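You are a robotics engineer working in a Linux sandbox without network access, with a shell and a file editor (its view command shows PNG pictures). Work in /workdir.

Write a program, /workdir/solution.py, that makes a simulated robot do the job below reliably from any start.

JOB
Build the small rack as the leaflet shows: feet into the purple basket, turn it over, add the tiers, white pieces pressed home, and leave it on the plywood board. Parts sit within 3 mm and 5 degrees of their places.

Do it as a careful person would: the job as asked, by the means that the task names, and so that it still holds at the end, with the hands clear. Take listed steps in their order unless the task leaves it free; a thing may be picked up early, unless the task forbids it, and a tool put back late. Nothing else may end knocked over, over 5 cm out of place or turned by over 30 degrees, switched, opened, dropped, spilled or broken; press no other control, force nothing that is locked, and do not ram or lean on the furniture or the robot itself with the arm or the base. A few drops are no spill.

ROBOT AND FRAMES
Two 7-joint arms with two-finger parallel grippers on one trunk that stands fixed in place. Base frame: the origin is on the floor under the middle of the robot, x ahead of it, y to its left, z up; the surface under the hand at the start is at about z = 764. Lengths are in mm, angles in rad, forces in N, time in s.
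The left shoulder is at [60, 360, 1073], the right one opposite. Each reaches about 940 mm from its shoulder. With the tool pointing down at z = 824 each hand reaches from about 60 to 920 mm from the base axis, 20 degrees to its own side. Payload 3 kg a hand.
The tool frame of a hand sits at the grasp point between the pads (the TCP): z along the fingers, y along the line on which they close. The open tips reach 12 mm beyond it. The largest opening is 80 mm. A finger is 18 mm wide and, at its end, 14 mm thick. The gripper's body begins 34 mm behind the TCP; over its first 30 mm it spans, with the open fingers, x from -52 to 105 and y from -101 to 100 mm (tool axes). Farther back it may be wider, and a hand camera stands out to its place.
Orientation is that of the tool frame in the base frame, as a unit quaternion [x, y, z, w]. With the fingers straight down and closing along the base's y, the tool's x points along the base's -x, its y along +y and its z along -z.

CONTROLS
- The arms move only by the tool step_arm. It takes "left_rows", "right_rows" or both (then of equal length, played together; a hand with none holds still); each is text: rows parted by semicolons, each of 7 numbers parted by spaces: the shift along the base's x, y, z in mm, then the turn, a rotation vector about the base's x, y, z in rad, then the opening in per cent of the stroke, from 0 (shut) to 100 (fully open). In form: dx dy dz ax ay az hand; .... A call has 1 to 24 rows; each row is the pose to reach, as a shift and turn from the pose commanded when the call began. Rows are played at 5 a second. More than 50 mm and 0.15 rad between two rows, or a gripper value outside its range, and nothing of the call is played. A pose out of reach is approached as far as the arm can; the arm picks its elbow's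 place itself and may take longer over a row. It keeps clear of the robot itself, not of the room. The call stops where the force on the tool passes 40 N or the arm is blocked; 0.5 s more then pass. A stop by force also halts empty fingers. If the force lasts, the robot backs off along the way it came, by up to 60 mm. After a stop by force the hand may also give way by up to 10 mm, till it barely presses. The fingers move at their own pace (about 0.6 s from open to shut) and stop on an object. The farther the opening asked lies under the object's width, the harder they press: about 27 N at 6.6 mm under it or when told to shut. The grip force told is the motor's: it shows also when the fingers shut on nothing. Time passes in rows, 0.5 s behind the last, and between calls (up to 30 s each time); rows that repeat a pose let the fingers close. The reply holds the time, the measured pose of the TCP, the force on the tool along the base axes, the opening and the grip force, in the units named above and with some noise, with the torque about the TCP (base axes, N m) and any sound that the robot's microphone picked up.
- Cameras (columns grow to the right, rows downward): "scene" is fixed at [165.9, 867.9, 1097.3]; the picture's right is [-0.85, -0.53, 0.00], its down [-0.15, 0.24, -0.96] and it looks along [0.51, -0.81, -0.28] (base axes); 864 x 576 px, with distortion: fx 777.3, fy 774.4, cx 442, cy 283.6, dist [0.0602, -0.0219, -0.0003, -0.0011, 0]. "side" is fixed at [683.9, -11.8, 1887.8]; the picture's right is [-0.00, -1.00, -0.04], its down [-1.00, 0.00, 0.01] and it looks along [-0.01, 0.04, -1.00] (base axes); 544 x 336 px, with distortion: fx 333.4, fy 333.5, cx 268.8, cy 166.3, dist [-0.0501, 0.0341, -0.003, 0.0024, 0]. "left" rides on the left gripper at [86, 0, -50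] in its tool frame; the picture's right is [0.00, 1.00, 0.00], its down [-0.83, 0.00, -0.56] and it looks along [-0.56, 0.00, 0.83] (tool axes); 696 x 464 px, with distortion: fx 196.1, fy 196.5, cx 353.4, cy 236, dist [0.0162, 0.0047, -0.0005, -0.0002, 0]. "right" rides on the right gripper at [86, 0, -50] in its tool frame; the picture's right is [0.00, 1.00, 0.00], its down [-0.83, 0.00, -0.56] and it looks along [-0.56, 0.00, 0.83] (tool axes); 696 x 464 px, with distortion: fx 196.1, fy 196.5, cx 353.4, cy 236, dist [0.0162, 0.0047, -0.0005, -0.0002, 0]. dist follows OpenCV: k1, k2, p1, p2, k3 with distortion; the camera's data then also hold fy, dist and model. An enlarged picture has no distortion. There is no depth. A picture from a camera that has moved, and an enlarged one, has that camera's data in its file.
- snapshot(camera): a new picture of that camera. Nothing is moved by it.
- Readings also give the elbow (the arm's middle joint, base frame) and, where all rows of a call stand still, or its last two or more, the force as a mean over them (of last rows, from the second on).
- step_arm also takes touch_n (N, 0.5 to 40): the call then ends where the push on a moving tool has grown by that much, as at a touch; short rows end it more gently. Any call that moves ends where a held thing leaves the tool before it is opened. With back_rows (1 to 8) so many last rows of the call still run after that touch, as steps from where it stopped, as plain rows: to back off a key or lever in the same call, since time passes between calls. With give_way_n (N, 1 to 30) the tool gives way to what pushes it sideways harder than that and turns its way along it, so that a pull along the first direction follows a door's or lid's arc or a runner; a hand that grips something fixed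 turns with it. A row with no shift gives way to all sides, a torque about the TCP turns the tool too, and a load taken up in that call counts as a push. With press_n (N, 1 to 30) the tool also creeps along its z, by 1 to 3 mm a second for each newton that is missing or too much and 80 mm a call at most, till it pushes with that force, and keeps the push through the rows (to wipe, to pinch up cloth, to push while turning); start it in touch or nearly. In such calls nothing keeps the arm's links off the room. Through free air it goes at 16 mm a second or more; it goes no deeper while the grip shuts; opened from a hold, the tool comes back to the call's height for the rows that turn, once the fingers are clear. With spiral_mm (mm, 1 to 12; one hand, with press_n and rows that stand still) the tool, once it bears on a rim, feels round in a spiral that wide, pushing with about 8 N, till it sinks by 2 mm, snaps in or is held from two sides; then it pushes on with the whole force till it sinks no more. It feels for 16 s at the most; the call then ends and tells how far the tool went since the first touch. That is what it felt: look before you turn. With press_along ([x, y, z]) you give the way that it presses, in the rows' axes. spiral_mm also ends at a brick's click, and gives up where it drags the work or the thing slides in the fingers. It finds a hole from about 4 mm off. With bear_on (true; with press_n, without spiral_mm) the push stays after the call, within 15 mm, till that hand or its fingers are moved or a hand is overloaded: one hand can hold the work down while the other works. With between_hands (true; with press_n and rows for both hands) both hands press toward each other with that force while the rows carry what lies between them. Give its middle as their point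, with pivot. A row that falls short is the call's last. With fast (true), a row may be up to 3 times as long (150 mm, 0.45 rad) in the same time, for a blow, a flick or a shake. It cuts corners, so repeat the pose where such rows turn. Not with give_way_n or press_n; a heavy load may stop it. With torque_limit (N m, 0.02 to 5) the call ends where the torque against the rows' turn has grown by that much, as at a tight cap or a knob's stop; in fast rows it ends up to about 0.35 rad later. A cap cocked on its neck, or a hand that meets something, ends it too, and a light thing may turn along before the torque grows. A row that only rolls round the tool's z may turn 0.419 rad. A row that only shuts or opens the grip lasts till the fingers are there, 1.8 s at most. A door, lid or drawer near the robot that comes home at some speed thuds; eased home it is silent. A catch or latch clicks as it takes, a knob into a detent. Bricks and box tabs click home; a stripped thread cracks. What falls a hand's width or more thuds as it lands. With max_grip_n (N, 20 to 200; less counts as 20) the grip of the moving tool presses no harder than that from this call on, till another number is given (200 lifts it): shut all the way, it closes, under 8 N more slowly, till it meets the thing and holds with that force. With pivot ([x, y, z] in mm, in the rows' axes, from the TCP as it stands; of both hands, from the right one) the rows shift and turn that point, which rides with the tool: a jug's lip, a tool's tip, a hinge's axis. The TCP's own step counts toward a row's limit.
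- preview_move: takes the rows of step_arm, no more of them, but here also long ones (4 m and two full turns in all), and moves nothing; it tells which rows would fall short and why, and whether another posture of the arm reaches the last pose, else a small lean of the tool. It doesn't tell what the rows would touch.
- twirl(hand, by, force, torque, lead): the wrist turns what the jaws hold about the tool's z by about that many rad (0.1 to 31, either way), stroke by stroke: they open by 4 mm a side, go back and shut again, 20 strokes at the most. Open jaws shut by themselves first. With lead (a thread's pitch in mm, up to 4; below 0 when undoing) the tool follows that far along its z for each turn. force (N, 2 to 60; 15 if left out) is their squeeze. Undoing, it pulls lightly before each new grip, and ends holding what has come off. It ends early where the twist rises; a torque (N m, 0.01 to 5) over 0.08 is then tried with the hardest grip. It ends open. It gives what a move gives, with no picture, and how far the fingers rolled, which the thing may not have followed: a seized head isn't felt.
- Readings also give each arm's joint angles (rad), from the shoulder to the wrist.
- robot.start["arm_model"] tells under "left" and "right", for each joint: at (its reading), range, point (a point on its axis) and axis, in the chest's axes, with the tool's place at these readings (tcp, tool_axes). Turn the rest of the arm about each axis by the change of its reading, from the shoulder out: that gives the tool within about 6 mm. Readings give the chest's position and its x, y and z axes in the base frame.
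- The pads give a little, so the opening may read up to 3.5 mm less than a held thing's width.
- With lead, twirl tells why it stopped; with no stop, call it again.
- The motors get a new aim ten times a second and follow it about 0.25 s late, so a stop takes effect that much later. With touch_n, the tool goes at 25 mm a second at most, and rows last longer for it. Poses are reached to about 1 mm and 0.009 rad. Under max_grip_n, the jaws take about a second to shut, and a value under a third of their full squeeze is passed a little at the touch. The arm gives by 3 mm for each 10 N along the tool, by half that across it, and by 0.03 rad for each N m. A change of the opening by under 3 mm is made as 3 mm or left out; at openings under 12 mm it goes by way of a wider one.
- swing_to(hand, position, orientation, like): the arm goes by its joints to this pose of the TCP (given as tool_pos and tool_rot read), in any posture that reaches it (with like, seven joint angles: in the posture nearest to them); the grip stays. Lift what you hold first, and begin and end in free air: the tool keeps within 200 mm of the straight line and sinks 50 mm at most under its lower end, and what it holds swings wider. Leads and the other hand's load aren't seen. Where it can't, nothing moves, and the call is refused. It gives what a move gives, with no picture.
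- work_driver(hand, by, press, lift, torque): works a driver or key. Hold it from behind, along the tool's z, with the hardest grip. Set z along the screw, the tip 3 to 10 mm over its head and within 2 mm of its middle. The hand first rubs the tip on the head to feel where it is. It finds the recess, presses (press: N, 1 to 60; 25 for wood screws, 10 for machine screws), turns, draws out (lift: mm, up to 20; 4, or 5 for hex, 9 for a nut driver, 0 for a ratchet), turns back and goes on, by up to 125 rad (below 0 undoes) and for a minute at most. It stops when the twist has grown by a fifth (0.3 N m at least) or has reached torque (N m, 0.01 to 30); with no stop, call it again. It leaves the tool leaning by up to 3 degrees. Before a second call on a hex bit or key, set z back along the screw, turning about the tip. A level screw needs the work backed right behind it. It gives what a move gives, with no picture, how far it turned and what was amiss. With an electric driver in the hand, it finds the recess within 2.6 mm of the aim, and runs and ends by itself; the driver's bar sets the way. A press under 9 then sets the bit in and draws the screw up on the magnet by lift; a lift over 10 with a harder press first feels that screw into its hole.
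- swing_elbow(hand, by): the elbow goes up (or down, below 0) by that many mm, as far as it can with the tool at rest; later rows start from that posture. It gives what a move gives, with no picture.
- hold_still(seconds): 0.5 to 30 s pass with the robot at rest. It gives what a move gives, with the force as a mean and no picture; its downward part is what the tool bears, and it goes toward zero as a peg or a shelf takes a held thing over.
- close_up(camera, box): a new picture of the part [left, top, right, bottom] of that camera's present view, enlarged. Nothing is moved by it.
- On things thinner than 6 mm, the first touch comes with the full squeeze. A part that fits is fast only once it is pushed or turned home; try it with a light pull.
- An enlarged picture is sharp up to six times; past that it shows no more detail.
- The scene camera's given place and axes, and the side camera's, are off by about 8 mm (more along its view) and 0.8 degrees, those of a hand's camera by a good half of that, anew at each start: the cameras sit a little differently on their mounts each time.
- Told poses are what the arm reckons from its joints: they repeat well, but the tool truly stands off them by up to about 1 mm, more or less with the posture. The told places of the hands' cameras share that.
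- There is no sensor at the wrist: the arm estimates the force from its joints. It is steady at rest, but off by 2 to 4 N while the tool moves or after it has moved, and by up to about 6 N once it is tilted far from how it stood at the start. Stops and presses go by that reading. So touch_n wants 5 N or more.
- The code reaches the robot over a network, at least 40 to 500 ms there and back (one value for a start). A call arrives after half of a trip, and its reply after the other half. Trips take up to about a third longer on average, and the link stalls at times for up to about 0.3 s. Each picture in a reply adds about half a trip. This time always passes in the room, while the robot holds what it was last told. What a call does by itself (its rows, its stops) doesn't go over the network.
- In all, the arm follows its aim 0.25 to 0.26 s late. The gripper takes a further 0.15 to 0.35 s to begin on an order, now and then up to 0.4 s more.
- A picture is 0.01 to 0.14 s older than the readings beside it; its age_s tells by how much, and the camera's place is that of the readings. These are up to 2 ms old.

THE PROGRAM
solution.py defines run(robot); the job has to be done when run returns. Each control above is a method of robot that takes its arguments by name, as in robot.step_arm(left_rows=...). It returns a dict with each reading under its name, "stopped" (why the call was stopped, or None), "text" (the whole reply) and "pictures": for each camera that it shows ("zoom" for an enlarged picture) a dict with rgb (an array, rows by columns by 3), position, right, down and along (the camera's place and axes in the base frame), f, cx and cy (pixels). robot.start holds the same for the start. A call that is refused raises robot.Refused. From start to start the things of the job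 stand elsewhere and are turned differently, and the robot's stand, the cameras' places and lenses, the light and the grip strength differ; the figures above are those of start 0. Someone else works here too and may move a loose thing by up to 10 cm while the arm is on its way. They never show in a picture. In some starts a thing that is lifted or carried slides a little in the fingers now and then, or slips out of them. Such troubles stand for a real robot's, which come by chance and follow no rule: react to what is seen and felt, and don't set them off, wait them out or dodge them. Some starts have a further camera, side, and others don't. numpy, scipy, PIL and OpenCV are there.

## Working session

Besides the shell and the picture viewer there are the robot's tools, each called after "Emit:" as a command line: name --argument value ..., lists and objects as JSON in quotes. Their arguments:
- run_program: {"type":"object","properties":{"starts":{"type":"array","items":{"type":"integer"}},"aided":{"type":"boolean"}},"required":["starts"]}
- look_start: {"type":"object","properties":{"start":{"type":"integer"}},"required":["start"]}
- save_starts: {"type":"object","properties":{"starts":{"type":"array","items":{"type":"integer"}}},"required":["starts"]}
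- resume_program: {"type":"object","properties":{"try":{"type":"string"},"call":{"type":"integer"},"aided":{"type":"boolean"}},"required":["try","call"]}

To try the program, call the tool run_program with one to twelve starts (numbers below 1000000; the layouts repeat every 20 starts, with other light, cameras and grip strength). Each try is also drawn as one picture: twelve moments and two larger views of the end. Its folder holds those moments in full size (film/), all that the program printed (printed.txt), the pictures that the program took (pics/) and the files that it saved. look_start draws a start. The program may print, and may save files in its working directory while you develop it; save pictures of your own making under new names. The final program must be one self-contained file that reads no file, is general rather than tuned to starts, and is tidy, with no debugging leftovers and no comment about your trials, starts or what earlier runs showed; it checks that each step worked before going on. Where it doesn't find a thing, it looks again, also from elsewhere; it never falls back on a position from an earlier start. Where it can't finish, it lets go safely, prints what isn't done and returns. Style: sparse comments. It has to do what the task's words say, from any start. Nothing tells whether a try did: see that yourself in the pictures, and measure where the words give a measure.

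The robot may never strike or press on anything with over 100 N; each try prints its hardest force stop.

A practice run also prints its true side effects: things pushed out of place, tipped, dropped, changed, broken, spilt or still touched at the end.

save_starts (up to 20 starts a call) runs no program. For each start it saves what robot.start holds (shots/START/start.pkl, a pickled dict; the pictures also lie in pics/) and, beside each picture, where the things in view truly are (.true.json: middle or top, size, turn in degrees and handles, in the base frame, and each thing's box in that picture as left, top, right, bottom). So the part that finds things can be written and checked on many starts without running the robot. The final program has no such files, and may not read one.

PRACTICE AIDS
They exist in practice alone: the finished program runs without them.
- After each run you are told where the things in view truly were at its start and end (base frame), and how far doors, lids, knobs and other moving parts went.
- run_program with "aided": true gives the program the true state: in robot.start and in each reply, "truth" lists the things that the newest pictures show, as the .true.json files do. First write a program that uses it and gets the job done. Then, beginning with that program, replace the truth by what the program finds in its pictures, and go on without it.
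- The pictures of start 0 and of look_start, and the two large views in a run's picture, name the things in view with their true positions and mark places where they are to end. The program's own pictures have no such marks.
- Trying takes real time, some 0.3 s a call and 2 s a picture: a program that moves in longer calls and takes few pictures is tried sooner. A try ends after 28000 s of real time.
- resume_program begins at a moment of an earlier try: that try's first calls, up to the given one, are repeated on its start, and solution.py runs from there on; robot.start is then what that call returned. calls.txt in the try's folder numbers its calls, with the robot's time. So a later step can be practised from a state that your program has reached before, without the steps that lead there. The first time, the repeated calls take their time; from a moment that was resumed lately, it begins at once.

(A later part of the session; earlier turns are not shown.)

```bash
cd /workdir; cat dev/a_geom.py dev/d_arms.py dev/e_room.py
```

```text
"""Builds the three-tier rack: parts are found by fitting their edges to the hand cameras' pictures."""

from collections import namedtuple
from functools import cache, cached_property
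from itertools import product
from operator import itemgetter

import cv2
import numpy as np
from scipy.ndimage import gaussian_filter
from scipy.optimize import least_squares, linear_sum_assignment
from scipy.spatial import ConvexHull, cKDTree
from scipy.spatial.transform import Rotation

# ---------------------------------------------------------------- poses

EX, EY, EZ = np.eye(3)
first = itemgetter(0)


def pose(p=(0, 0, 0), R=None):
    T = np.eye(4)
    T[:3, 3] = p
    if R is not None:
        T[:3, :3] = R
    return T


def shift(x=0.0, y=0.0, z=0.0):
    return pose((x, y, z))


def turn(axis, degrees):
    i, j = {"x": (1, 2), "y": (2, 0), "z": (0, 1)}[axis]
    T, angle = np.eye(4), np.radians(degrees)
    T[i, i], T[i, j], T[j, i], T[j, j] = np.cos(angle), -np.sin(angle), np.sin(angle), np.cos(angle)
    return T


DOWN, HALF_TURN = turn("y", 180), turn("z", 180)


def attitude(yaw=0.0, tilt=0.0, roll=0.0):
    """The tool pointing down, tilted forward, rolled sideways and turned about the vertical."""
    return turn("z", yaw) @ turn("x", roll) @ turn("y", -tilt) @ DOWN


def inv(T):
    return pose(-T[:3, :3].T @ T[:3, 3], T[:3, :3].T)


def apply(T, points):
    return np.asarray(points, float) @ T[:3, :3].T + T[:3, 3]


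def rotvec(T):
    return Rotation.from_matrix(T[:3, :3]).as_rotvec()


def twist(v):
    return pose(v[:3], Rotation.from_rotvec(v[3:]).as_matrix())


def untwist(T):
    return np.r_[T[:3, 3], rotvec(T)]


def unit(v):
    return v / np.maximum(np.linalg.norm(v, axis=-1, keepdims=True), 1e-9)


def heading(T):
    return np.degrees(np.arctan2(T[1, 0], T[0, 0]))


def lean(T):
    return np.degrees(np.arccos(np.clip(T[2, 2], -1, 1)))


def is_level(T, degrees):
    return abs(lean(T) - 90) > 90 - degrees


def levelled(T):
    return pose(T[:3, 3]) @ turn("z", heading(T)) @ turn("x", 180 * (T[2, 2] < 0))


def apart(A, B):
    cosine = ((A[:3, :3] * B[:3, :3]).sum() - 1) / 2
    return np.linalg.norm(A[:3, 3] - B[:3, 3]), np.degrees(np.arccos(np.clip(cosine, -1, 1)))


def alike(A, B, distance, angle):
    """Whether two poses of a part differ by less than this, a half turn aside."""
    return any(np.less(apart(T, B), (distance, angle)).all() for T in (A, A @ HALF_TURN))


def blend(A, B, share):
    R = Rotation.from_rotvec(share * rotvec(B @ inv(A))).as_matrix() @ A[:3, :3]
    return pose(A[:3, 3] + share * (B[:3, 3] - A[:3, 3]), R)


def subdivide(start, path, step, swing):
    rows = []
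    for A, B in zip([start] + path, path):
        distance, angle = apart(A, B)
        count = max(1, int(np.ceil(distance / step)), int(np.ceil(angle / swing)))
        rows += [blend(A, B, (k + 1) / count) for k in range(count)]
    return rows


def lattice(*spans, pitch=20.0):
    axes = [np.linspace(low, high, int(np.ceil((high - low) / pitch)) + 1) for low, high in spans]
    return np.stack(np.meshgrid(*axes), -1).reshape(-1, 3)


def box(length, width, T=np.eye(4)):
    return apply(T, [(i * length / 2, j * width / 2, 0) for i in (-1, 1) for j in (-1, 1)])


# ---------------------------------------------------------------- arms and cameras

HANDS = ("left", "right")
SIDE = {"left": 1, "right": -1}
OTHER = {"left": "right", "right": "left"}
UPPER_ARM, FOREARM, WRIST_OFFSET, WRIST_BULGE, TOOL_LENGTH, REACH = 326.0, 393.0, 88.0, 65.0, 207.0, 703.0
PLAIN_POSTURE, CONTORTED = [0.0, -0.7, 0.0, 2.3, 0.0, 1.4, 0.0], 1.2
SHORT = "fell short"


class Trouble(Exception):
    pass


class Arms:
    def __init__(self, robot):
        self.robot = robot
        self.now = dict(robot.start)
        self.aim = self.tools()
        self.opening = {hand: self.gap(hand) for hand in HANDS}
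        self.gripping = set()
        self.snaps = 0
        chest = np.array(self.now["chest position"])
        self.shoulder = {hand: chest + robot.start["arm_model"][hand]["point"][0] for hand in HANDS}
        self.lenses = {name: Lens(picture, self.tool(name) if name in HANDS else None)
                       for name, picture in robot.start["pictures"].items()}

    def tool(self, hand):
        return pose(self.now[hand + "_tool_pos"], Rotation.from_quat(self.now[hand + "_tool_rot"]).as_matrix())

    def tools(self):
        return {hand: self.tool(hand) for hand in HANDS}

    def gap(self, hand):
        return self.now[hand + "_finger_gap"]

    def force(self, hand):
        return np.array(self.now[hand + "_contact_force"])

    def wrist(self, hand, T):
        hub = T[:3, 3] - TOOL_LENGTH * T[:3, 2]
        back = self.shoulder[hand] - hub
        return hub + WRIST_OFFSET * unit(back - (back @ T[:3, 2]) * T[:3, 2])

    def stretch(self, hand, T):
        return np.linalg.norm(self.wrist(hand, T) - self.shoulder[hand])

    def forearm(self, hand, T):
        """Where wrist and elbow are for this tool pose, with the elbow up."""
        wrist = self.wrist(hand, T)
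        span = min(np.linalg.norm(self.shoulder[hand] - wrist), UPPER_ARM + FOREARM - 1)
        along = unit(self.shoulder[hand] - wrist)
        ahead = (span ** 2 + FOREARM ** 2 - UPPER_ARM ** 2) / (2 * span)
        return wrist, wrist + ahead * along + np.sqrt(max(FOREARM ** 2 - ahead ** 2, 0)) * unit(EZ - along[2] * along)

    def limb(self, hand, T):
        """Points along the forearm's core, which at the wrist bulges toward the other arm."""
        hub, elbow = T[:3, 3] - TOOL_LENGTH * T[:3, 2], self.forearm(hand, T)[1]
        axis = unit(np.cross(T[:3, 2], elbow - hub))
        wrist = hub + WRIST_OFFSET * np.cross(axis, T[:3, 2])
        return np.linspace([wrist, wrist - SIDE[hand] * WRIST_BULGE * axis], elbow, 8).reshape(-1, 3)

    def wrist_angles(self, hand, T):
        """Rough roll, bend and twist of the wrist at this tool pose, in degrees."""
        wrist, elbow = self.forearm(hand, T)
        away = wrist - self.shoulder[hand]
        pitch = min(np.degrees(np.arcsin(np.clip((elbow[2] - wrist[2]) / FOREARM, -1, 1))) + 12, 50)
        R = turn("y", -90 - pitch) @ turn("z", -np.degrees(np.arctan2(away[1], away[0]))) @ T
        return np.degrees([np.arctan2(R[1, 2], R[0, 2]), np.arccos(np.clip(R[2, 2], -1, 1)),
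                           -SIDE[hand] * np.arctan2(R[2, 1], -R[2, 0])])

    def strain(self, hand, T):
        """How awkward this tool pose is for the arm; infinite where it can't be taken."""
        stretch, (roll, bend, twisted) = self.stretch(hand, T), self.wrist_angles(hand, T)
        if not (230 < stretch < REACH and abs(roll) < 130 and bend < 150 and -165 < twisted < 105):
            return np.inf
        return (stretch / 20 + max(0.0, stretch - 660) ** 2 / 50 + max(0.0, 340 - stretch) ** 2 / 400
                + (twisted / 30) ** 2 + (roll / 45) ** 2 + max(0.0, 25 - bend) / 2)

    def passable(self, hand, *path):
        return all(self.strain(hand, T) < np.inf for T in subdivide(self.aim[hand], list(path), 80, 20)[:-1])

    def note(self, reply):
        self.now.update({key: value for key, value in reply.items() if key != "pictures"})
        self.snaps += any(line.startswith("heard") and "snap" in line for line in reply["text"].split("\n"))
        return reply

    def row(self, hand, T):
        offset = np.r_[T[:3, 3] - self.aim[hand][:3, 3], rotvec(T @ inv(self.aim[hand]))]
        return "%.2f %.2f %.2f %.5f %.5f %.5f %.1f" % (*offset, np.clip(self.opening[hand] / 0.8, 0, 100))

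    def play(self, hand, *path, step=45.0, swing=8.0, rest=1, pushing=False, **options):
        """Moves the hand along the path; returns why the move was stopped, or None."""
        rows = subdivide(self.aim[hand], list(path), step, swing) + [path[-1]] * rest
        size = int(np.ceil(len(rows) / np.ceil(len(rows) / 21)))
        for k in range(0, len(rows), size):
            text = ";".join(self.row(hand, T) for T in rows[k:k + size])
            stopped = self.note(self.robot.step_arm(**{hand + "_rows": text}, **options))["stopped"]
            self.aim[hand] = rows[k:k + size][-1]
            TRACE(self, hand)
            if not (stopped or pushing or np.less(apart(self.aim[hand], self.tool(hand)), (4, 2)).all()):
                stopped = "the %s arm %s" % (hand, SHORT)
            if stopped:
                self.aim[hand] = self.tool(hand)
            self.check_grips()
            if stopped:
                return stopped
        return None

    def move(self, hand, *path, **options):
        stopped = self.play(hand, *path, **options)
        if stopped:
            raise Trouble(stopped)

    def check_grips(self):
        for hand in HANDS:
            if hand in self.gripping and self.gap(hand) < 1.5:
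                self.gripping.remove(hand)
                raise Trouble("the %s hand holds nothing" % hand)

    def pause(self):
        """Waits for things to settle, and notes which hands still hold something."""
        self.note(self.robot.hold_still(seconds=1.5))
        self.aim = self.tools()
        self.gripping = {hand for hand in self.gripping if self.gap(hand) > 1.5}

    def jaws(self, hand, opening):
        self.gripping.discard(hand)
        self.opening[hand] = opening
        self.play(hand, self.aim[hand], pushing=True, rest=2)

    def grip(self, hand):
        self.jaws(hand, 0)
        self.gripping.add(hand)
        self.check_grips()

    def raise_elbow(self, hand):
        self.note(self.robot.swing_elbow(hand=hand, by=200))
        self.aim[hand] = self.tool(hand)

    def contortion(self, hand):
        """How far the two joints that turn the upper arm have wandered from their middle."""
        return np.abs(self.now[hand + "_joint angles"][:3:2]).max()

    def relax(self, hand):
        """Brings the arm into its plain posture, with the tool where it is."""
        place = {"position": list(self.now[hand + "_tool_pos"]), "orientation": list(self.now[hand + "_tool_rot"])}
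        self.note(self.robot.swing_to(hand=hand, like=PLAIN_POSTURE, **place))
        self.aim[hand] = self.tool(hand)

    def view_of(self, camera, picture):
        return View(picture, self.lenses[camera], self.tools(), {hand: self.gap(hand) for hand in HANDS})

    def snapshot(self, camera):
        return self.view_of(camera, self.robot.snapshot(camera=camera)["pictures"][camera])

    def close_up(self, hand, points, most=4.0):
        """An enlarged picture that takes in these points, as far as the hand's camera sees them."""
        lens = self.lenses[hand]
        uv = np.clip(pixels(lens.picture, apply(inv(self.tool(hand) @ lens.mount @ lens.fix), points)), 0, lens.size)
        part = 1.15 * ((uv.max(0) - uv.min(0)) / lens.size).max()
        if part > 0.9:
            return self.snapshot(hand)
        half = lens.size / 2 * max(part, 1 / most)
        middle = np.clip((uv.max(0) + uv.min(0)) / 2, half, lens.size - half)
        frame = [round(float(v), 1) for v in np.r_[middle - half, middle + half]]
        return self.view_of(hand, self.robot.close_up(camera=hand, box=frame)["pictures"]["zoom"])

    def viewpoint(self, hand, target, distance, facing):
        """Tool pose of this attitude whose camera looks straight at the target."""
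        camera = facing @ self.lenses[hand].mount
        return pose(np.asarray(target) - distance * camera[:3, 2] - camera[:3, 3]) @ facing


# ---------------------------------------------------------------- keeping clear

HEADROOM = 20.0
HOUSING = [((-32, 32), (-102, 102), (-110, -34)), ((-56, -32), (-20, 20), (-85, -46)),
           ((74, 113), (-20, 20), (-84, -49)), ((32, 74), (-6, 6), (-98, -70)), ((-50, 50), (-50, 50), (-270, -110))]
HOUSING_POINTS = np.vstack([lattice(*spans, pitch=22) for spans in HOUSING])
NECK_POINTS = lattice(*HOUSING[-1], pitch=25)
ARM_GIRTH = 80 * unit(lattice((-1, 1), (-1, 1), (-1, 0), pitch=0.5))


def finger_boxes(opening):
    return [((-half, half), sorted((j * opening / 2, j * (opening / 2 + thick))), zs)
            for j in (-1, 1) for half, thick, zs in ((9, 14, (-10, 12)), (10, 21, (-22, -10)), (11, 28, (-34, -22)))]


def hand_points(opening):
    return np.vstack([HOUSING_POINTS] + [lattice(*spans, pitch=10) for spans in finger_boxes(opening)])


def in_the_way(points, opening, finger_margin, housing_margin):
    """Whether the hand meets any of these points, given in its frame, as it comes in along its fingers."""
    x, y, z = points[(points[:, 2] < 12 + finger_margin) & (np.abs(points[:, :2]).max(1) < 125)].T
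    for boxes, margin in ((finger_boxes(opening), finger_margin), (HOUSING, housing_margin)):
        for xs, ys, zs in boxes:
            if ((x > xs[0] - margin) & (x < xs[1] + margin) & (y > ys[0] - margin) & (y < ys[1] + margin)
                    & (z < zs[1] + margin)).any():
                return True
    return False


def roof(need):
    """The lowest concave curve over these values, and the indices of its corners."""
    hull = [0]
    for k in range(1, len(need)):
        while len(hull) > 1 and ((need[hull[-1]] - need[hull[-2]]) * (k - hull[-2])
                                 <= (need[k] - need[hull[-2]]) * (hull[-1] - hull[-2])):
            hull.pop()
        hull.append(k)
    return np.interp(np.arange(len(need)), hull, need[hull]), hull


class Relief:
    """Heights of what stands on the table."""

    chart = Chart((600, 0), (600, 1100), 4.0)

    def __init__(self, ground, bodies, margin):
        heights = np.zeros(self.chart.shape, np.float32)
        for hull in sorted((h for body in bodies for h in body.hulls()), key=lambda h: h[:, 2].max()):
            self.chart.fill(heights, hull, float(hull[:, 2].max()))
        size = 2 * int(np.ceil(margin / self.chart.cell)) + 1
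        self.heights = cv2.dilate(np.maximum(heights, np.float32(ground)),
                                  cv2.getStructuringElement(cv2.MORPH_ELLIPSE, (size, size)))

    def clearance(self, points):
        cells = np.clip(np.round(self.chart.cells(points)), 0, np.subtract(self.chart.shape[::-1], 1)).astype(int)
        return (points[:, 2] - self.heights[cells[:, 1], cells[:, 0]]).min()

    @classmethod
    def ground(cls, board, pieces=()):
        """The board with the pieces' stands; it rises behind and beside the board, where other things may be."""
        outside, stands = np.ones(cls.chart.shape, np.uint8), np.zeros(cls.chart.shape, np.float32)
        framed = np.add(BOARD, 30)
        cls.chart.fill(outside, np.vstack([box(*framed, board), box(*framed, shift(x=-800) @ board)]), 0)
        for piece in pieces:
            cls.chart.fill(stands, box(142, 44, piece.T), piece.T[2, 3])
        slope = np.minimum(1.4 * cls.chart.cell * cv2.distanceTransform(outside, cv2.DIST_L2, 3), 280)
        return np.maximum(board[2, 3] + slope, cv2.morphologyEx(stands, cv2.MORPH_CLOSE, np.ones((9, 9), np.uint8)))


def route(start, goal, clearance):
    """Waypoints that go up and over whatever lies between, to the goal or to a place straight above it."""
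    poses = [start] + subdivide(start, [goal], 12.0, 4.0)
    lift, corners = roof(np.array([max(0.0, HEADROOM - clearance(T)) for T in poses]))
    return [shift(z=lift[k]) @ poses[k] for k in corners[0 if lift[0] else 1:]]
```

```bash
cd /workdir; cat dev/f_bench.py
```

```text
# ---------------------------------------------------------------- knowing where things are

TABLE = 764.0
BOARD_THICKNESS, STAND_HEIGHT = 8.0, 12.0
PIECES = {"foot": 2, "side": 4, "handle": 2}
STANDING, ON_BOARD, RESTING = (4, 3, 1.5, 1, 0.5, 2), (4, 4, 1, 0.3, 0.3, 2), (5, 5, 6, 1, 1, 2)
GRIPPED, EDGE_ON = (4, 1.5, 4, 5, 5, 2), (2, 1.5, 0.03, 0.5, 0.03, 2)
SWAYS = [np.eye(4)] + [turn(axis, angle) for axis in "xy" for angle in (-20, 20)]
SLIDES = ([shift(x=x) @ turn("y", angle) for x in range(-60, 61, 20) for angle in (-25, 0, 25)]
          + [turn("x", angle) for angle in range(-36, 37, 9) if angle])
# Views as yaw and tilt of the tool; for calibration also its roll, the distance and a shift sideways.
SEARCH_VIEWS, JOINT_VIEWS = [(-60, -5), (0, -25), (0, 8), (60, -5)], [(-50, 5), (50, 5)]
CALIBRATION_VIEWS = [(0, -10, 0, 330, 0), (0, -5, 0, 200, 0), (0, 12, 0, 250, -90), (55, -5, 0, 230, 0),
                     (15, -25, 20, 230, 0), (-15, -25, -20, 230, 0), (-55, -5, 0, 230, 0), (0, 0, 0, 240, 110)]


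def align_lens(lens, views, sightings):
    """Sets the lens's mount so that the poses found in single views agree; returns the common pose."""
    marks = lattice((-90, 90), (-60, 60), (-40, 0), pitch=180)
    seen = [apply(inv(view.T) @ T, marks) for view, T in zip(views, sightings)]

    def misses(v):
        world = apply(sightings[0] @ twist(v[:6]), marks)
        errors = [apply(view.told @ twist(v[6:]), points) - world for view, points in zip(views, seen)]
        return np.r_[np.ravel(errors), v[6:] / np.r_[4, 4, 4, 0.008, 0.008, 0.008]]

    v = least_squares(misses, np.zeros(12), loss="soft_l1", x_scale=np.tile([1, 1, 1, 0.005, 0.005, 0.005], 2)).x
    lens.fix = twist(v[6:])
    return sightings[0] @ twist(v[:6])


class Bench:
    """What stands on the board, and how the hands get about and look at it."""

    def __init__(self, robot):
        self.arms = Arms(robot)
        self.board, self.level, self.ground = None, TABLE + BOARD_THICKNESS, TABLE + 200
        self.things = []
        self.rng = np.random.default_rng(0)

    def named(self, name):
        return [thing for thing in self.things if thing.name == name]

    def besides(self, *things):
        return [thing for thing in self.things if thing not in things and not thing.lost]

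    def load(self, hand):
        return next((thing for thing in self.things if thing.hand == hand), None)

    def nearest_hand(self, point):
        free = [hand for hand in HANDS if not self.load(hand)]
        return min(free, key=lambda hand: np.linalg.norm(self.arms.shoulder[hand] - point))

    def relief(self, margin, *skipped):
        return Relief(self.ground, [thing for thing in self.things if not (thing.hand or thing in skipped)], margin)

    def airspace(self):
        """The relief to travel over: wider and higher while something may lie anywhere."""
        loose = [thing for thing in self.things if not thing.hand]
        if not any(thing.lost for thing in loose):
            return Relief(self.ground, loose, 16)
        relief = Relief(self.ground, loose, 90)
        relief.heights += 80
        return relief

    def clearance(self, hand, relief, points=None):
        """Function that tells how high the arm and its load, even if that sags, pass over the relief at a pose."""
        if points is None:
            points, load = hand_points(max(self.arms.gap(hand), self.arms.opening[hand])), self.load(hand)
            if load:
                points = np.vstack([points] + [apply(T @ load.T, lattice(*load.bounds().T)) for T in SWAYS])

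        def height(T):
            forearm = self.arms.limb(hand, T)[:, None] + ARM_GIRTH
            return relief.clearance(np.vstack([apply(T, points), forearm.reshape(-1, 3)]))
        return height

    def travel(self, hand, goal):
        arms, clearance, stops = self.arms, self.clearance(hand, self.airspace()), [goal]
        if not arms.passable(hand, goal):
            middles = [pose((arms.aim[hand] + goal)[:3, 3] / 2) @ attitude(yaw) for yaw in (0, -60, 60)]
            unwound = next((T for T in middles if arms.passable(hand, T, goal)), middles[0])
            stops.insert(0, shift(z=max(0.0, HEADROOM - clearance(unwound))) @ unwound)
            LOG("  unwound", hand)
        for stop in stops:
            stopped = arms.play(hand, *route(arms.aim[hand], stop, clearance))
            if stopped and SHORT in stopped:
                LOG("  short", hand)
                arms.raise_elbow(hand)
                stopped = arms.play(hand, *route(arms.aim[hand], stop, clearance))
            if stopped:
                raise Trouble(stopped)
        if arms.aim[hand][2, 3] - goal[2, 3] > 0.1:
            arms.move(hand, goal, step=10, touch_n=12)

    def descend(self, hand, goal):
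        """Travels to a low pose; where the forearm will pass near something, the elbow is raised first."""
        lift = max(0.0, -self.clearance(hand, self.relief(60), NECK_POINTS)(goal))
        self.travel(hand, shift(z=lift) @ goal)
        if lift:
            LOG("  descend", lift)
            self.arms.raise_elbow(hand)
            self.arms.move(hand, goal, step=10, touch_n=12)

    def parking(self, hand):
        middle = 0 if self.board is None else self.board[1, 3]
        return shift(380, 0.5 * middle + SIDE[hand] * 450, self.level + 400) @ DOWN

    def parked(self, hand):
        return apart(self.arms.aim[hand], self.parking(hand))[0] < 15

    def park(self, hand):
        if not self.parked(hand):
            self.travel(hand, self.parking(hand))
            if self.arms.contortion(hand) > CONTORTED:
                self.arms.relax(hand)
            else:
                self.arms.raise_elbow(hand)

    def make_ready(self, hand, opening):
        self.park(OTHER[hand])
        if self.arms.contortion(hand) > CONTORTED:
            self.park(hand)
        self.arms.opening[hand] = opening

    def peer(self, hand, target, distance, facing, aside=0.0):
        """Takes the hand's camera as near to this view of the target as reach and room allow."""
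        T = self.arms.viewpoint(hand, target, distance, facing) @ shift(y=aside)
        clearance = self.clearance(hand, self.airspace())
        back = -(facing @ self.arms.lenses[hand].mount)[:3, 2]
        for _ in range(80):
            if clearance(T) < HEADROOM:
                T = pose(8 * (back + EZ)) @ T
            elif self.arms.stretch(hand, T) > REACH - 30:
                T = shift(*15 * unit(self.arms.shoulder[hand][:2] - T[:2, 3])) @ T
            else:
                break
        self.travel(hand, T)

    def look(self, hand, *bodies):
        return self.arms.close_up(hand, np.vstack([body.corners(self.arms.tools()) for body in bodies]))

    def scan(self, points, distance, facings):
        """Pictures of these points from several sides."""
        middle, views = (points.min(0) + points.max(0)) / 2, []
        hand = self.nearest_hand(middle)
        self.make_ready(hand, 80)
        for yaw, tilt in facings:
            self.peer(hand, middle + 0.1 * distance * EZ, distance, attitude(yaw + self.rng.uniform(-8, 8), tilt))
            views.append(self.arms.close_up(hand, points))
        return views

    def rests(self):
        return [shift(z=self.level + TUB), shift(z=self.level) @ turn("x", 180)]

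    def overview(self):
        """Finds the board, and the baskets roughly; the hands look from elsewhere while that fails."""
        arms = self.arms
        views = {name: arms.view_of(name, picture) for name, picture in arms.robot.start["pictures"].items()}
        for spot in ((600, 200), (500, 400), (700, 150), (450, 170), None):
            own = [views[hand] for hand in HANDS]
            for purple, _ in find_basket(list(views.values()), "purple", (600, 0), (400, 800), self.rests())[:1]:
                board, clearness = find_board(own, purple[:3, 3], self.level)
                guesses = [find_basket(own, colour, board[:3, 3], (330, 580), self.rests()) for colour in COLOURS]
                LOG("overview", show(board), clearness, [[round(float(q[1]), 2) for q in g] for g in guesses])
                if clearness > 0.5 and all(found and found[0][1] > 0.58 for found in guesses):
                    self.things = [Body(colour, found[0][0]) for colour, found in zip(COLOURS, guesses)]
                    self.board, self.ground = board, np.maximum(Relief.ground(board), self.level + 100)
                    return
            if spot is None:
                raise Trouble("the board with its three baskets was not found")
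            for hand in HANDS:
                self.peer(hand, (spot[0], SIDE[hand] * spot[1], TABLE), 400, attitude(tilt=-10))
            views = {name: arms.snapshot(name) for name in views}

    def spot_basket(self, views, basket, near, reach):
        """The match and pose of a basket that rests on the board near this point, upright or not."""
        trials = [(0.0, basket.T)]
        for rest in self.rests():
            for T, _ in find_basket(views, basket.name, near, reach, [rest])[:1]:
                trial = Body(basket.name, T, basket.members)
                offsets = grid(x=(8, 2), y=(8, 2), z=(8, 4), rz=(4, 2))
                trials.append((locate(views, trial, [], offsets, RESTING, 1.5), trial.T))
        LOG("spot", basket.name, [(round(float(s), 2), show(T)) for s, T in trials[1:]])
        return max(trials, key=first)

    def calibrate(self, hand):
        """Measures how the hand's camera sits on its mount from views of a basket; returns the board's height."""
        lens, views, sightings = self.arms.lenses[hand], [], []
        basket = min(self.things, key=lambda thing: np.linalg.norm(thing.T[:2, 3] - self.arms.shoulder[hand][:2]))
        for yaw, tilt, roll, distance, aside in CALIBRATION_VIEWS * 3:
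            self.peer(hand, basket.corners().mean(0), distance, attitude(yaw, tilt, roll), aside)
            view, trial = self.look(hand, basket), Body(basket.name, basket.T)
            share = locate([view], trial, [], grid(x=(12, 2), y=(12, 2), z=(9, 3), rz=(3, 1.5)), RESTING, 1.5)
            LOG("calibrate", hand, show(trial.T), share)
            if share < 0.65:
                views, sightings = [], []
                basket.T = self.spot_basket([self.arms.snapshot(hand)], basket, basket.middle(), 150)[1]
                continue
            views.append(view)
            sightings.append(trial.T)
            basket.T = sightings[0]
            if len(views) == len(CALIBRATION_VIEWS):
                basket.T = levelled(align_lens(lens, views, sightings))
                share = match(fit(views, [basket], [(5, 5, 5, 0.05, 0.05, 2)], [], [lens], (2.5, 1.5, 1, 1)))
                LOG("calibrated", hand, show(basket.T), share, (untwist(lens.fix) * np.r_[1, 1, 1, 1e3, 1e3, 1e3]).round(1))
                if share > 0.68:
                    return basket.corners()[:, 2].min()
                views, sightings = [], []
        raise Trouble("the %s camera could not be set right" % hand)

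    def sweep(self, hand, yaw):
        """Pictures of this hand's half of the board."""
        spots = apply(self.board, [(x, 0, 0) for x in (-380, -240, -100, 100, 240, 380)])
        part, views = lattice((-170, 170), (-170, 170), (0, 100), pitch=400), []
        for spot in sorted(spots, key=lambda spot: -SIDE[hand] * spot[1])[:3]:
            self.peer(hand, spot, 330, attitude(yaw, -15))
            views.append(self.arms.close_up(hand, apply(pose(spot, self.board[:3, :3]), part)))
        return views

    def spot_pieces(self, views):
        """Finds the white pieces that stand in the stands."""
        self.things, guesses = [thing for thing in self.things if thing.name in COLOURS], []
        for T in find_standing(views, self.board, self.level + STAND_HEIGHT):
            trials, offsets = [Body(kind, T) for kind in POST], grid(x=(30, 2), y=(1.5, 1.5), rz=(3, 1.5))
            shares = [locate(views, trial, self.things, offsets, STANDING, 1.5, 2) for trial in trials]
            LOG("piece", show(T), np.round(shares, 2))
            if max(shares) > 0.55:
                guesses.append(trials[np.argmax(shares)])
        shares = {piece: match(fit(views, [piece], [STANDING], self.things + guesses)) for piece in guesses}
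        LOG("pieces", [(piece.name, round(float(share), 2)) for piece, share in shares.items()])
        for piece in sorted(guesses, key=shares.get, reverse=True):
            if shares[piece] > 0.65 and len(self.named(piece.name)) < PIECES[piece.name]:
                self.things.append(piece)

    def survey(self):
        self.overview()
        views, levels = [], []
        for hand in HANDS:
            self.park(OTHER[hand])
            levels.append(self.calibrate(hand))
            views += self.sweep(hand, 0)
        self.level = self.board[2, 3] = np.mean(levels)
        for yaw in (25, -25, 10, None):
            for basket in self.things[:3]:
                share, basket.T = self.spot_basket(views, basket, basket.middle(), 150)
                basket.lost = share < 0.6
            self.spot_pieces(views)
            if all(len(self.named(kind)) == count for kind, count in PIECES.items()):
                break
            if yaw is None:
                raise Trouble("not all white pieces were found")
            views = []
            for hand in HANDS:
                self.park(OTHER[hand])
                views += self.sweep(hand, yaw)
        self.board = find_board(views, self.board[:3, 3], self.level)[0]
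        self.ground = Relief.ground(self.board, self.things[3:])
        LOG("board", show(self.board))

    def confirm(self, view, thing):
        """Refines the pose of a thing that should be where it was last seen."""
        before, spread = thing.T, FREE if thing.fallen else STANDING if thing.name in POST else ON_BOARD
        offsets = scatter(3000, 2.5, 2.5) if thing.fallen else grid(x=(8, 1.3), y=(8, 1.3), rz=(4, 1.3))
        share = locate([view], thing, self.things, offsets, spread)
        LOG("confirm", thing.name, show(thing.T), share, view.name)
        DRAW(view, [thing], self.things, thing.name)
        if share < 0.6:
            thing.T, thing.lost = before, True
            raise Trouble("the %s part is not where it was" % thing.name)

    def fit_held(self, view, thing, start, offsets, spread=GRIPPED, blur=1.2, count=3):
        trial = Body(thing.name, start, [(shape, thing.T @ place) for shape, place in thing.members])
        trial.hand = thing.hand
        return locate([view], trial, self.besides(thing), offsets, spread, blur, count), trial.T

    def find_slide(self, view, thing, *hints):
        """The match of a held thing, and how it has moved in the fingers."""
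        fine = grid(x=(4, 1.3), y=(1.5, 1.5), z=(4, 2), rx=(8, 1.6), ry=(4, 2))
        trials = [self.fit_held(view, thing, T, fine) for T in (np.eye(4), *hints)]
        if max(trials, key=first)[0] < 0.8:
            coarse, starts = grid(x=(10, 2), z=(16, 2), rx=(4, 2), ry=(12.5, 2.5)), SLIDES
            for keep in (4, 2):
                rough = sorted((self.fit_held(view, thing, T, coarse, GRIPPED, 2.0, 1) for T in starts), key=first)
                starts = [T for _, T in rough[-keep:]]
            trials += [self.fit_held(view, thing, T, fine) for T in starts]
        LOG("held", thing.name, show(max(trials, key=lambda trial: trial[0] + 0.03 * (trial is trials[0]))[1]), np.round([t[0] for t in trials], 2), view.name)
        return max(trials, key=lambda trial: trial[0] + 0.03 * (trial is trials[0]))

    def side_view(self, thing):
        """A picture of a held thing by the other hand's camera."""
        arms, hand, middle = self.arms, OTHER[thing.hand], thing.middle(self.arms.tools())
        facings = [attitude(-SIDE[hand] * yaw, tilt) for yaw in (80, 65, 50) for tilt in (35, 25)]
        facing = next((T for T in facings if arms.strain(hand, arms.viewpoint(hand, middle, 340, T)) < 60), facings[-1])
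        self.peer(hand, middle, 340, facing)
        view = self.look(hand, thing)
        self.park(hand)
        return view

    def confirm_held(self, view, thing, closely=False):
        """Measures how the thing sits in the fingers.

        A hand's own camera sees its load edge-on, so where it matters a doubt is settled from the side."""
        share, slide = self.find_slide(view, thing)
        if closely and (share < 0.65 or not alike(slide, np.eye(4), 2.5, 2.5)):
            other, seen = self.find_slide(self.side_view(thing), thing, slide)
            if other > 0.62:
                share, slide = other, self.fit_held(view, thing, seen, grid(x=(2, 1), y=(1.5, 1.5)), EDGE_ON)[1]
                LOG("  witnessed", show(slide), match(fit([view], [Body(thing.name, view.tools[thing.hand] @ slide @ thing.T, thing.members)], [(0.01,) * 6], [], widths=(1,))))
        if share < (0.5 if alike(slide, np.eye(4), 6, 8) else 0.62):
            thing.lost = True
            raise Trouble("the %s part was not made out in the hand" % thing.name)
        thing.T = slide @ thing.T
        DRAW(view, [thing], self.things, "held")

    def review(self, views):
        """Notes where baskets in these pictures have been nudged to."""
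        for basket in self.besides():
            if basket.name in COLOURS and not (basket.hand or basket.fallen):
                before = basket.T
                share = locate(views, basket, self.things, grid(x=(24, 3), y=(24, 3), rz=(12, 3)), ON_BOARD, 2.0)
                LOG("review", basket.name, show(basket.T), share)
                basket.T = basket.T if share > 0.72 else before

    def sight(self, thing, near, distance, reach, hints):
        """The match and pose of the thing in new pictures of the space around this point."""
        spans = (-reach, reach), (-reach, reach), (self.level, 2 * near[2] - self.level)
        views = self.scan(lattice(*spans, pitch=500) + near * [1, 1, 0], distance, SEARCH_VIEWS)
        if not hints:
            self.review(views)
        trials = [self.spot_basket(views, thing, near, reach) if thing.name in COLOURS else (0.0, thing.T)]
        if trials[0][0] < 0.8:
            trials.append(find_anyhow(views, thing, self.besides(thing), self.board, near, reach, hints or [thing.T]))
        share, T = max(trials, key=first)
        LOG("sight", thing.name, show(T), share, views[0].name)
        DRAW(views[2], [Body(thing.name, T, thing.members)], self.besides(thing), "sight")
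        return share, T

    def refind(self, thing):
        """Looks for a lost thing around its last place, and then all over the board."""
        last = np.r_[thing.middle()[:2], self.level + 40]
        spots = apply(self.board, [(x, 0, 40) for x in (-300, 0, 300)])
        for near in [last] + sorted(spots, key=lambda spot: np.linalg.norm(spot - last)):
            share, T = self.sight(thing, near, 330, 210, [])
            if share > 0.35:
                share, T = self.sight(thing, apply(T, thing.bounds().mean(0)), 210, 100, [T])
            if share > (0.62 if thing.name in POST else 0.72):
                thing.lost, thing.fallen = False, thing.name in POST or not is_level(T, 3)
                thing.T = T if thing.fallen else levelled(T)
                return
        raise Trouble("the %s part was not found again" % thing.name)
```

```bash
cd /workdir; cat dev/g_handle.py
```

```text
# ---------------------------------------------------------------- taking, passing on and putting down

STANCE = BOSS + POST["foot"]
HANDOVER, LEAST_GAP = 200.0, 18.0
Way = namedtuple("Way", "cost hand grip opening")


def possible(option):
    return option[0] < np.inf


def cheapest(options, default=None):
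    return min(filter(possible, options), key=first, default=default)


@cache
def hand_tree(opening):
    return cKDTree(hand_points(opening))


def hands_apart(giving, taking):
    """The least gap between two hands at these grips on one thing, and as either of them backs off."""
    between, gap = inv(giving.T) @ taking.T, 60.0
    tree, points = hand_tree(giving.width + 16), hand_tree(taking.width + 24).data
    for T in (between, between @ shift(z=-50), shift(z=50) @ between):
        if gap > LEAST_GAP:
            gap = min(gap, tree.query(apply(T, points), distance_upper_bound=gap)[0].min())
    return gap


class Handler(Bench):
    def __init__(self, robot):
        super().__init__(robot)
        self.attempt, self.failed = [], []

    def effort(self, hand, T, rise=0.0, clearance=None):
        """How awkward this tool pose is, with room to rise from it; infinite where it can't be taken."""
        strain = max(self.arms.strain(hand, shift(z=z) @ T) for z in {0.0, rise})
        failures = sum(hand == other and np.less(apart(T, F), (12, 20)).all() for other, F in self.failed)
        if strain == np.inf or failures > 1 or (clearance and clearance(T) < 3):
            return np.inf
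        return strain + 30 * failures

    def placing(self, thing, target):
        """Function that tells the effort of bringing the thing to the target by a grip, and which way round."""
        relief = self.relief(6, thing)

        def best(hand, grip):
            clearance, turns = self.clearance(hand, relief, HOUSING_POINTS), (np.eye(4), HALF_TURN) * grip.seats
            return cheapest([(self.effort(hand, target @ T @ grip.T, 70, clearance), T) for T in turns], (np.inf, None))
        return best

    def ways_to_take(self, thing):
        """Each way in which a hand can get at the thing from above."""
        own, ground, relief, wide = thing.cloud(), Relief(self.ground, [], 0), self.relief(6), self.relief(24)
        near = np.vstack([body.cloud() for body in self.besides(thing)] + [np.zeros((0, 3))])
        near = near[np.linalg.norm(near[:, :2] - thing.middle()[:2], axis=1) < 300]
        ways = []
        for grip in thing.grips():
            T = thing.T @ grip.T
            if lean(T @ DOWN) > 50:
                continue
            around, itself = apply(inv(T), near), apply(inv(T), own)
            for spare in (24, 16, 9) if not in_the_way(around, grip.width, 0, 2.5) else ():
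                opening = min(grip.width + spare, 80)
                if not (in_the_way(around, opening, spare / 8, 2.5) or in_the_way(itself, opening, 1, 3)
                        or ground.clearance(apply(T, hand_points(opening))) < 1.5):
                    for hand in HANDS:
                        effort = self.effort(hand, T, 110, self.clearance(hand, relief, NECK_POINTS))
                        effort += 15 * (self.clearance(hand, wide, NECK_POINTS)(T) < 0)
                        ways.append(Way(grip.cost + effort + 24 - spare + 0.2 * lean(T @ DOWN), hand, grip, opening))
                    break
        return list(filter(possible, ways))

    def meeting_pose(self, giver, between, load):
        """The effort and the giver's tool pose at which the hands best meet with this relative pose."""
        taker, relief = OTHER[giver], self.relief(16)
        hubs = apply(between, -TOOL_LENGTH * EZ) + TOOL_LENGTH * EZ
        facing = pose(R=Rotation.align_vectors(-SIDE[giver] * EY, unit(hubs))[0].as_matrix())
        stops = [(giver, np.eye(4)), (taker, between), (taker, between @ shift(z=-130)), (giver, shift(z=-90))]

        def effort(W):
            total = 0.0
            for hand, T in stops:
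                total += self.effort(hand, W @ T) / 2 if total < np.inf else 0
            middle = apply(W, load.mean(0))
            leverage, off_board = np.linalg.norm(middle[:2] - W[:2, 3]), abs(middle[0] - self.board[0, 3])
            return total + 0.1 * W[2, 3] + 0.35 * leverage + 0.2 * off_board

        def lifted(W):
            heights = [self.clearance(hand, relief, hand_points(60))(W @ T) for hand, T in stops]
            return shift(z=max(0.0, HEADROOM + 10 - min(heights + [relief.clearance(apply(W, load))]))) @ W

        turns = [turn("z", yaw) @ turn("x", pitch) @ turn("y", roll) @ facing @ pose(-load.mean(0))
                 for yaw, pitch, roll in product((0, -20, 20), (0, -20, 20), range(0, 360, 30))]
        spots = [shift(self.board[0, 3] - back, self.board[1, 3] - aside, self.level + 240)
                 for back in (20, 70, 130) for aside in (0, 100, 200)]
        turns.sort(key=lambda T: effort(shift(550, 50, self.level + 300) @ T))
        poses = [lifted(spot @ T) for spot in spots for T in turns[:6]]
        return cheapest([(effort(W), W) for W in poses], (np.inf, None))

    def handover(self, thing, ways, target):
        """The best of these ways to hold the thing for passing it on: effort, way, taker's grip, giver's pose."""
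        placing, cloud = self.placing(thing, target), apply(inv(thing.T), thing.cloud())
        grips = [grip for grip in thing.grips()
                 if not in_the_way(apply(inv(grip.T), cloud), min(grip.width + 24, 80), 1, 3)]
        final = {hand: [(grip.cost + placing(hand, grip)[0], grip) for grip in grips] for hand in HANDS}
        final = {hand: sorted(filter(possible, final[hand]), key=first) for hand in HANDS}

        def onward(hand):
            """Grips from which the other hand can take the thing in its turn."""
            lasts = final[OTHER[hand]][::3]
            return [(grip.cost + HANDOVER, grip) for grip in grips
                    if grip.width < 30 and any(hands_apart(grip, last) > 2 * LEAST_GAP for _, last in lasts)]

        for takers in (final.get, onward):
            takes, options = {hand: takers(OTHER[hand]) for hand in {way.hand for way in ways}}, []
            pairs = [(way.cost + cost, way, grip) for way in ways for cost, grip in takes[way.hand]]
            pairs = [(cost + 3 * max(0.0, 40 - gap), way, grip) for cost, way, grip in sorted(pairs, key=first)[:3000]
                     if (gap := hands_apart(way.grip, grip)) > LEAST_GAP]
            for cost, way, grip in sorted(pairs, key=first)[:16]:
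                back = inv(way.grip.T)
                effort, W = self.meeting_pose(way.hand, back @ grip.T, apply(back, lattice(*thing.bounds().T)))
                options.append((cost + effort, way, grip, W))
            if cheapest(options):
                return cheapest(options)
        return None

    def take(self, thing, target):
        """Picks the thing up in the way that serves best, or draws it out if it lies where no grip fits."""
        ways, placing = self.ways_to_take(thing), self.placing(thing, target)
        option = (cheapest((way.cost + placing(way.hand, way.grip)[0], way) for way in ways)
                  or self.handover(thing, ways, target) or cheapest((way.cost, way) for way in ways))
        if option:
            self.pick(thing, option[1])
        else:
            self.draw_out(thing)

    def strokes(self, thing):
        """Each way to draw the thing along under shut fingertips: cost, hand, first tool pose and shift."""
        points, relief, tight = thing.cloud(), self.relief(4, thing), self.relief(0, thing)
        clearances = {hand: self.clearance(hand, relief, hand_points(0)) for hand in HANDS}
        spots, middle = self.rng.choice(points[points[:, 2] > self.level + 7], 40), points.mean(0)
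        for bearing in range(0, 360, 20):
            shifts = [pose(length * turn("z", bearing)[:3, 0]) for length in (0, 80, 25, 50)]
            moved = Body(thing.name, shifts[1] @ thing.T, thing.members)
            on_board = np.all(np.abs(apply(inv(self.board), moved.middle())[:2]) < np.divide(BOARD, 2) - 35)
            if on_board and min(tight.clearance(apply(S, points)) for S in shifts[1:]) > -4:
                gain = 12 * np.sqrt(len(self.ways_to_take(moved)))
                for hand, spot, (yaw, tilt) in product(HANDS, spots, ((180, 20), (0, -35), (0, -48))):
                    T = pose(spot) @ attitude(bearing + yaw, tilt) @ shift(-9 * np.sign(tilt), 0, -12)
                    if all(self.effort(hand, S @ T, 60, clearances[hand]) < np.inf for S in shifts):
                        yield self.effort(hand, T) + 2 * np.linalg.norm((spot - middle)[:2]) - gain, hand, T, shifts[1]

    def draw_out(self, thing):
        arms, thing.lost = self.arms, True
        option = cheapest(self.strokes(thing))
        if not option:
            raise Trouble("no hand can get at the %s part" % thing.name)
        _, hand, T, stroke = option
        LOG("DRAW OUT", hand, thing.name, show(thing.T), show(T @ DOWN), show(stroke), option[0])
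        self.attempt = [(hand, T)]
        self.make_ready(hand, 0)
        self.descend(hand, shift(z=max(thing.corners()[:, 2].max() + 24 - T[2, 3], 12)) @ T)
        arms.play(hand, shift(z=-3) @ T, step=4, touch_n=5)
        arms.move(hand, shift(z=-2.5) @ arms.aim[hand], pushing=True)
        arms.play(hand, stroke @ arms.aim[hand], step=4, touch_n=15, pushing=True)
        arms.move(hand, shift(z=60) @ arms.aim[hand], step=15)
        thing.T = stroke @ thing.T

    def close_in(self, hand, T):
        """Brings the open fingers round a thing, stopping at a touch, and shuts them."""
        self.arms.move(hand, T @ shift(z=-24), rest=0)
        stopped = self.arms.play(hand, T, step=6, touch_n=10)
        if stopped and apart(T, self.arms.tool(hand))[0] > 4:
            raise Trouble(stopped)
        self.arms.grip(hand)
        LOG("gap", self.arms.gap(hand))

    def pick(self, thing, way):
        arms, hand, grip = self.arms, way.hand, way.grip
        LOG("PICK", hand, thing.name, show(thing.T @ grip.T @ DOWN), show(grip.T), grip[1:], way.opening, way.cost, arms.now["t"])
        self.attempt, arms.snaps = [(hand, thing.T @ grip.T)], 0
        self.make_ready(hand, way.opening)
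        clearance = self.clearance(hand, self.relief(4))
        back = next((back for back in (42, 80, 120) if clearance(thing.T @ grip.T @ shift(z=-back)) > 0), 160)
        self.descend(hand, thing.T @ grip.T @ shift(z=-back))
        if back > 42:
            arms.move(hand, thing.T @ grip.T @ shift(z=-42), step=15)
        self.confirm(self.look(hand, thing), thing)
        self.close_in(hand, thing.T @ grip.T)
        thing.T, thing.hand, thing.grip = inv(arms.tool(hand)) @ thing.T, hand, grip
        arms.move(hand, shift(z=16) @ arms.aim[hand], step=6)
        if thing.fallen:
            arms.move(hand, shift(z=40) @ arms.aim[hand], step=15)
            self.confirm_held(self.look(hand, thing), thing)
        thing.fallen = thing.jammed = False

    def hand_over(self, thing, grip, meeting):
        arms, giver, taker = self.arms, thing.hand, OTHER[thing.hand]
        LOG("HAND OVER", giver, thing.name, show(meeting), show(meeting @ thing.T @ grip.T), show(grip.T), arms.now["t"])
        self.attempt = [(giver, meeting), (taker, meeting @ thing.T @ grip.T)]
        self.park(taker)
        self.travel(giver, meeting)
        arms.opening[taker] = grip.width + 24
        self.travel(taker, thing.world(arms.tools()) @ grip.T @ shift(z=-130))
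        self.confirm_held(self.look(taker, thing), thing)
        arms.move(taker, thing.world(arms.tools()) @ grip.T @ shift(z=-40), step=25)
        self.confirm_held(self.look(taker, thing), thing)
        self.close_in(taker, thing.world(arms.tools()) @ grip.T)
        opening = thing.grip.width + 16
        thing.T, thing.hand, thing.grip = inv(arms.tool(taker)) @ thing.world(arms.tools()), taker, grip
        arms.jaws(giver, opening)
        arms.move(giver, arms.aim[giver] @ shift(z=-90), step=25)
        self.park(giver)

    def let_go(self, thing):
        arms, hand = self.arms, thing.hand
        thing.T, thing.hand = arms.tool(hand) @ thing.T, None
        arms.jaws(hand, thing.grip.width + 13)
        arms.move(hand, arms.aim[hand] @ shift(z=-42), step=15)

    def room(self, thing):
        """Function that tells how wide the free band of board is around the thing at a pose."""
        chart, outline = Relief.chart, lattice(*thing.bounds().T)
        free = chart.fill(np.zeros(chart.shape, np.uint8), box(*BOARD, self.board), 1)
        free[self.relief(8, thing).heights > self.level + 4] = 0
        band = chart.cell * cv2.distanceTransform(free, cv2.DIST_L2, 3)
        return lambda T: sample(band, chart.cells(apply(T, outline))[None]).min()

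    def free_spots(self, thing, hands, pitch):
        """Places on the board, best first: roomy, handy for these hands, and clear of wrists that fetch things."""
        room, others = self.room(thing), np.array([body.middle() for body in self.besides(thing)] + [(0, 0, 0)])
        wrists = np.vstack([self.arms.limb(HANDS[int(p[1] < self.board[1, 3])], pose(p) @ DOWN)[:6] for p in others])
        half_size = thing.bounds()[1, :2]

        def cost(T):
            stretch = max(self.arms.stretch(hand, pose(T[:3, 3] + 350 * EZ) @ DOWN) for hand in hands)
            distance = np.linalg.norm((others - T[:3, 3])[:, :2], axis=1).min()
            passage = np.linalg.norm(np.maximum(np.abs(apply(inv(T), wrists)[:, :2]) - half_size, 0), axis=1).min()
            return stretch - 20 * min(room(T), 22) - 1.5 * min(distance, 230) - 3 * min(passage, 115)
        spots = lattice(*[(60 - size / 2, size / 2 - 60) for size in BOARD], (0, 0), pitch=pitch)
        return sorted((pose(spot) @ turn("z", 90) for spot in apply(self.board, spots)), key=cost)

    def set_down(self, thing, rest):
        """Lowers the held thing to this pose till it bears on the board, and lets go."""
        arms, hand = self.arms, thing.hand
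        self.attempt = [(hand, rest @ inv(thing.T))]
        self.descend(hand, shift(z=50) @ rest @ inv(thing.T))
        if not thing.lost:
            self.confirm_held(self.look(hand, thing), thing)
            arms.move(hand, shift(z=8) @ rest @ inv(thing.T), step=20)
        stopped = arms.play(hand, shift(z=-6) @ rest @ inv(thing.T), step=2, touch_n=5)
        LOG("set down", stopped, show(arms.tool(hand) @ thing.T))
        if stopped and SHORT in stopped:
            raise Trouble(stopped)
        self.let_go(thing)
        thing.T = rest

    def set_aside(self, thing):
        """Lays the held thing on a free spot, as low as it can lie in this grip."""
        hand, relief, room, layings = thing.hand, self.relief(6), self.room(thing), []
        clearance = self.clearance(hand, relief, HOUSING_POINTS)
        for angles in product((0, -90, 90), range(-40, 41, 10), range(-30, 31, 10)):
            T = attitude(*angles)
            middle, bottom = thing.middle({hand: T}), thing.corners({hand: T})[:, 2].min()
            layings.append((3 * (middle[2] - bottom), shift(*-middle[:2], -bottom) @ T))
        self.park(OTHER[hand])
        for spot in self.free_spots(thing, [hand], 30):
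            poses = [(height, pose(spot[:3, 3]) @ T) for height, T in layings]
            option = cheapest((height + self.effort(hand, T, 50, clearance), T) for height, T in poses
                              if room(T @ thing.T) > 0)
            if option and option[0] < min(layings, key=first)[0] + 120:
                LOG("SET ASIDE", thing.name, show(option[1] @ thing.T), option[0])
                self.set_down(thing, option[1] @ thing.T)
                thing.lost = True
                return
        raise Trouble("there is no place to put the %s part" % thing.name)

    def recover(self):
        """Takes stock after a trouble: notes what has left the hands, and draws the empty ones back."""
        arms = self.arms
        self.failed += self.attempt
        arms.pause()
        for hand in HANDS:
            thing = self.load(hand)
            if thing and hand not in arms.gripping:
                thing.T, thing.hand, thing.lost = arms.tool(hand) @ thing.T, None, True
                LOG("DROPPED", thing.name, show(thing.T))
        for hand in HANDS:
            if not self.load(hand) and not self.parked(hand):
                arms.jaws(hand, max(arms.opening[hand], arms.gap(hand) + 12 * (hand in arms.gripping)))
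                arms.play(hand, arms.aim[hand] @ shift(z=-45), step=15)
        for hand in HANDS:
            if arms.contortion(hand) > 2 * CONTORTED:
                self.park(hand)
```

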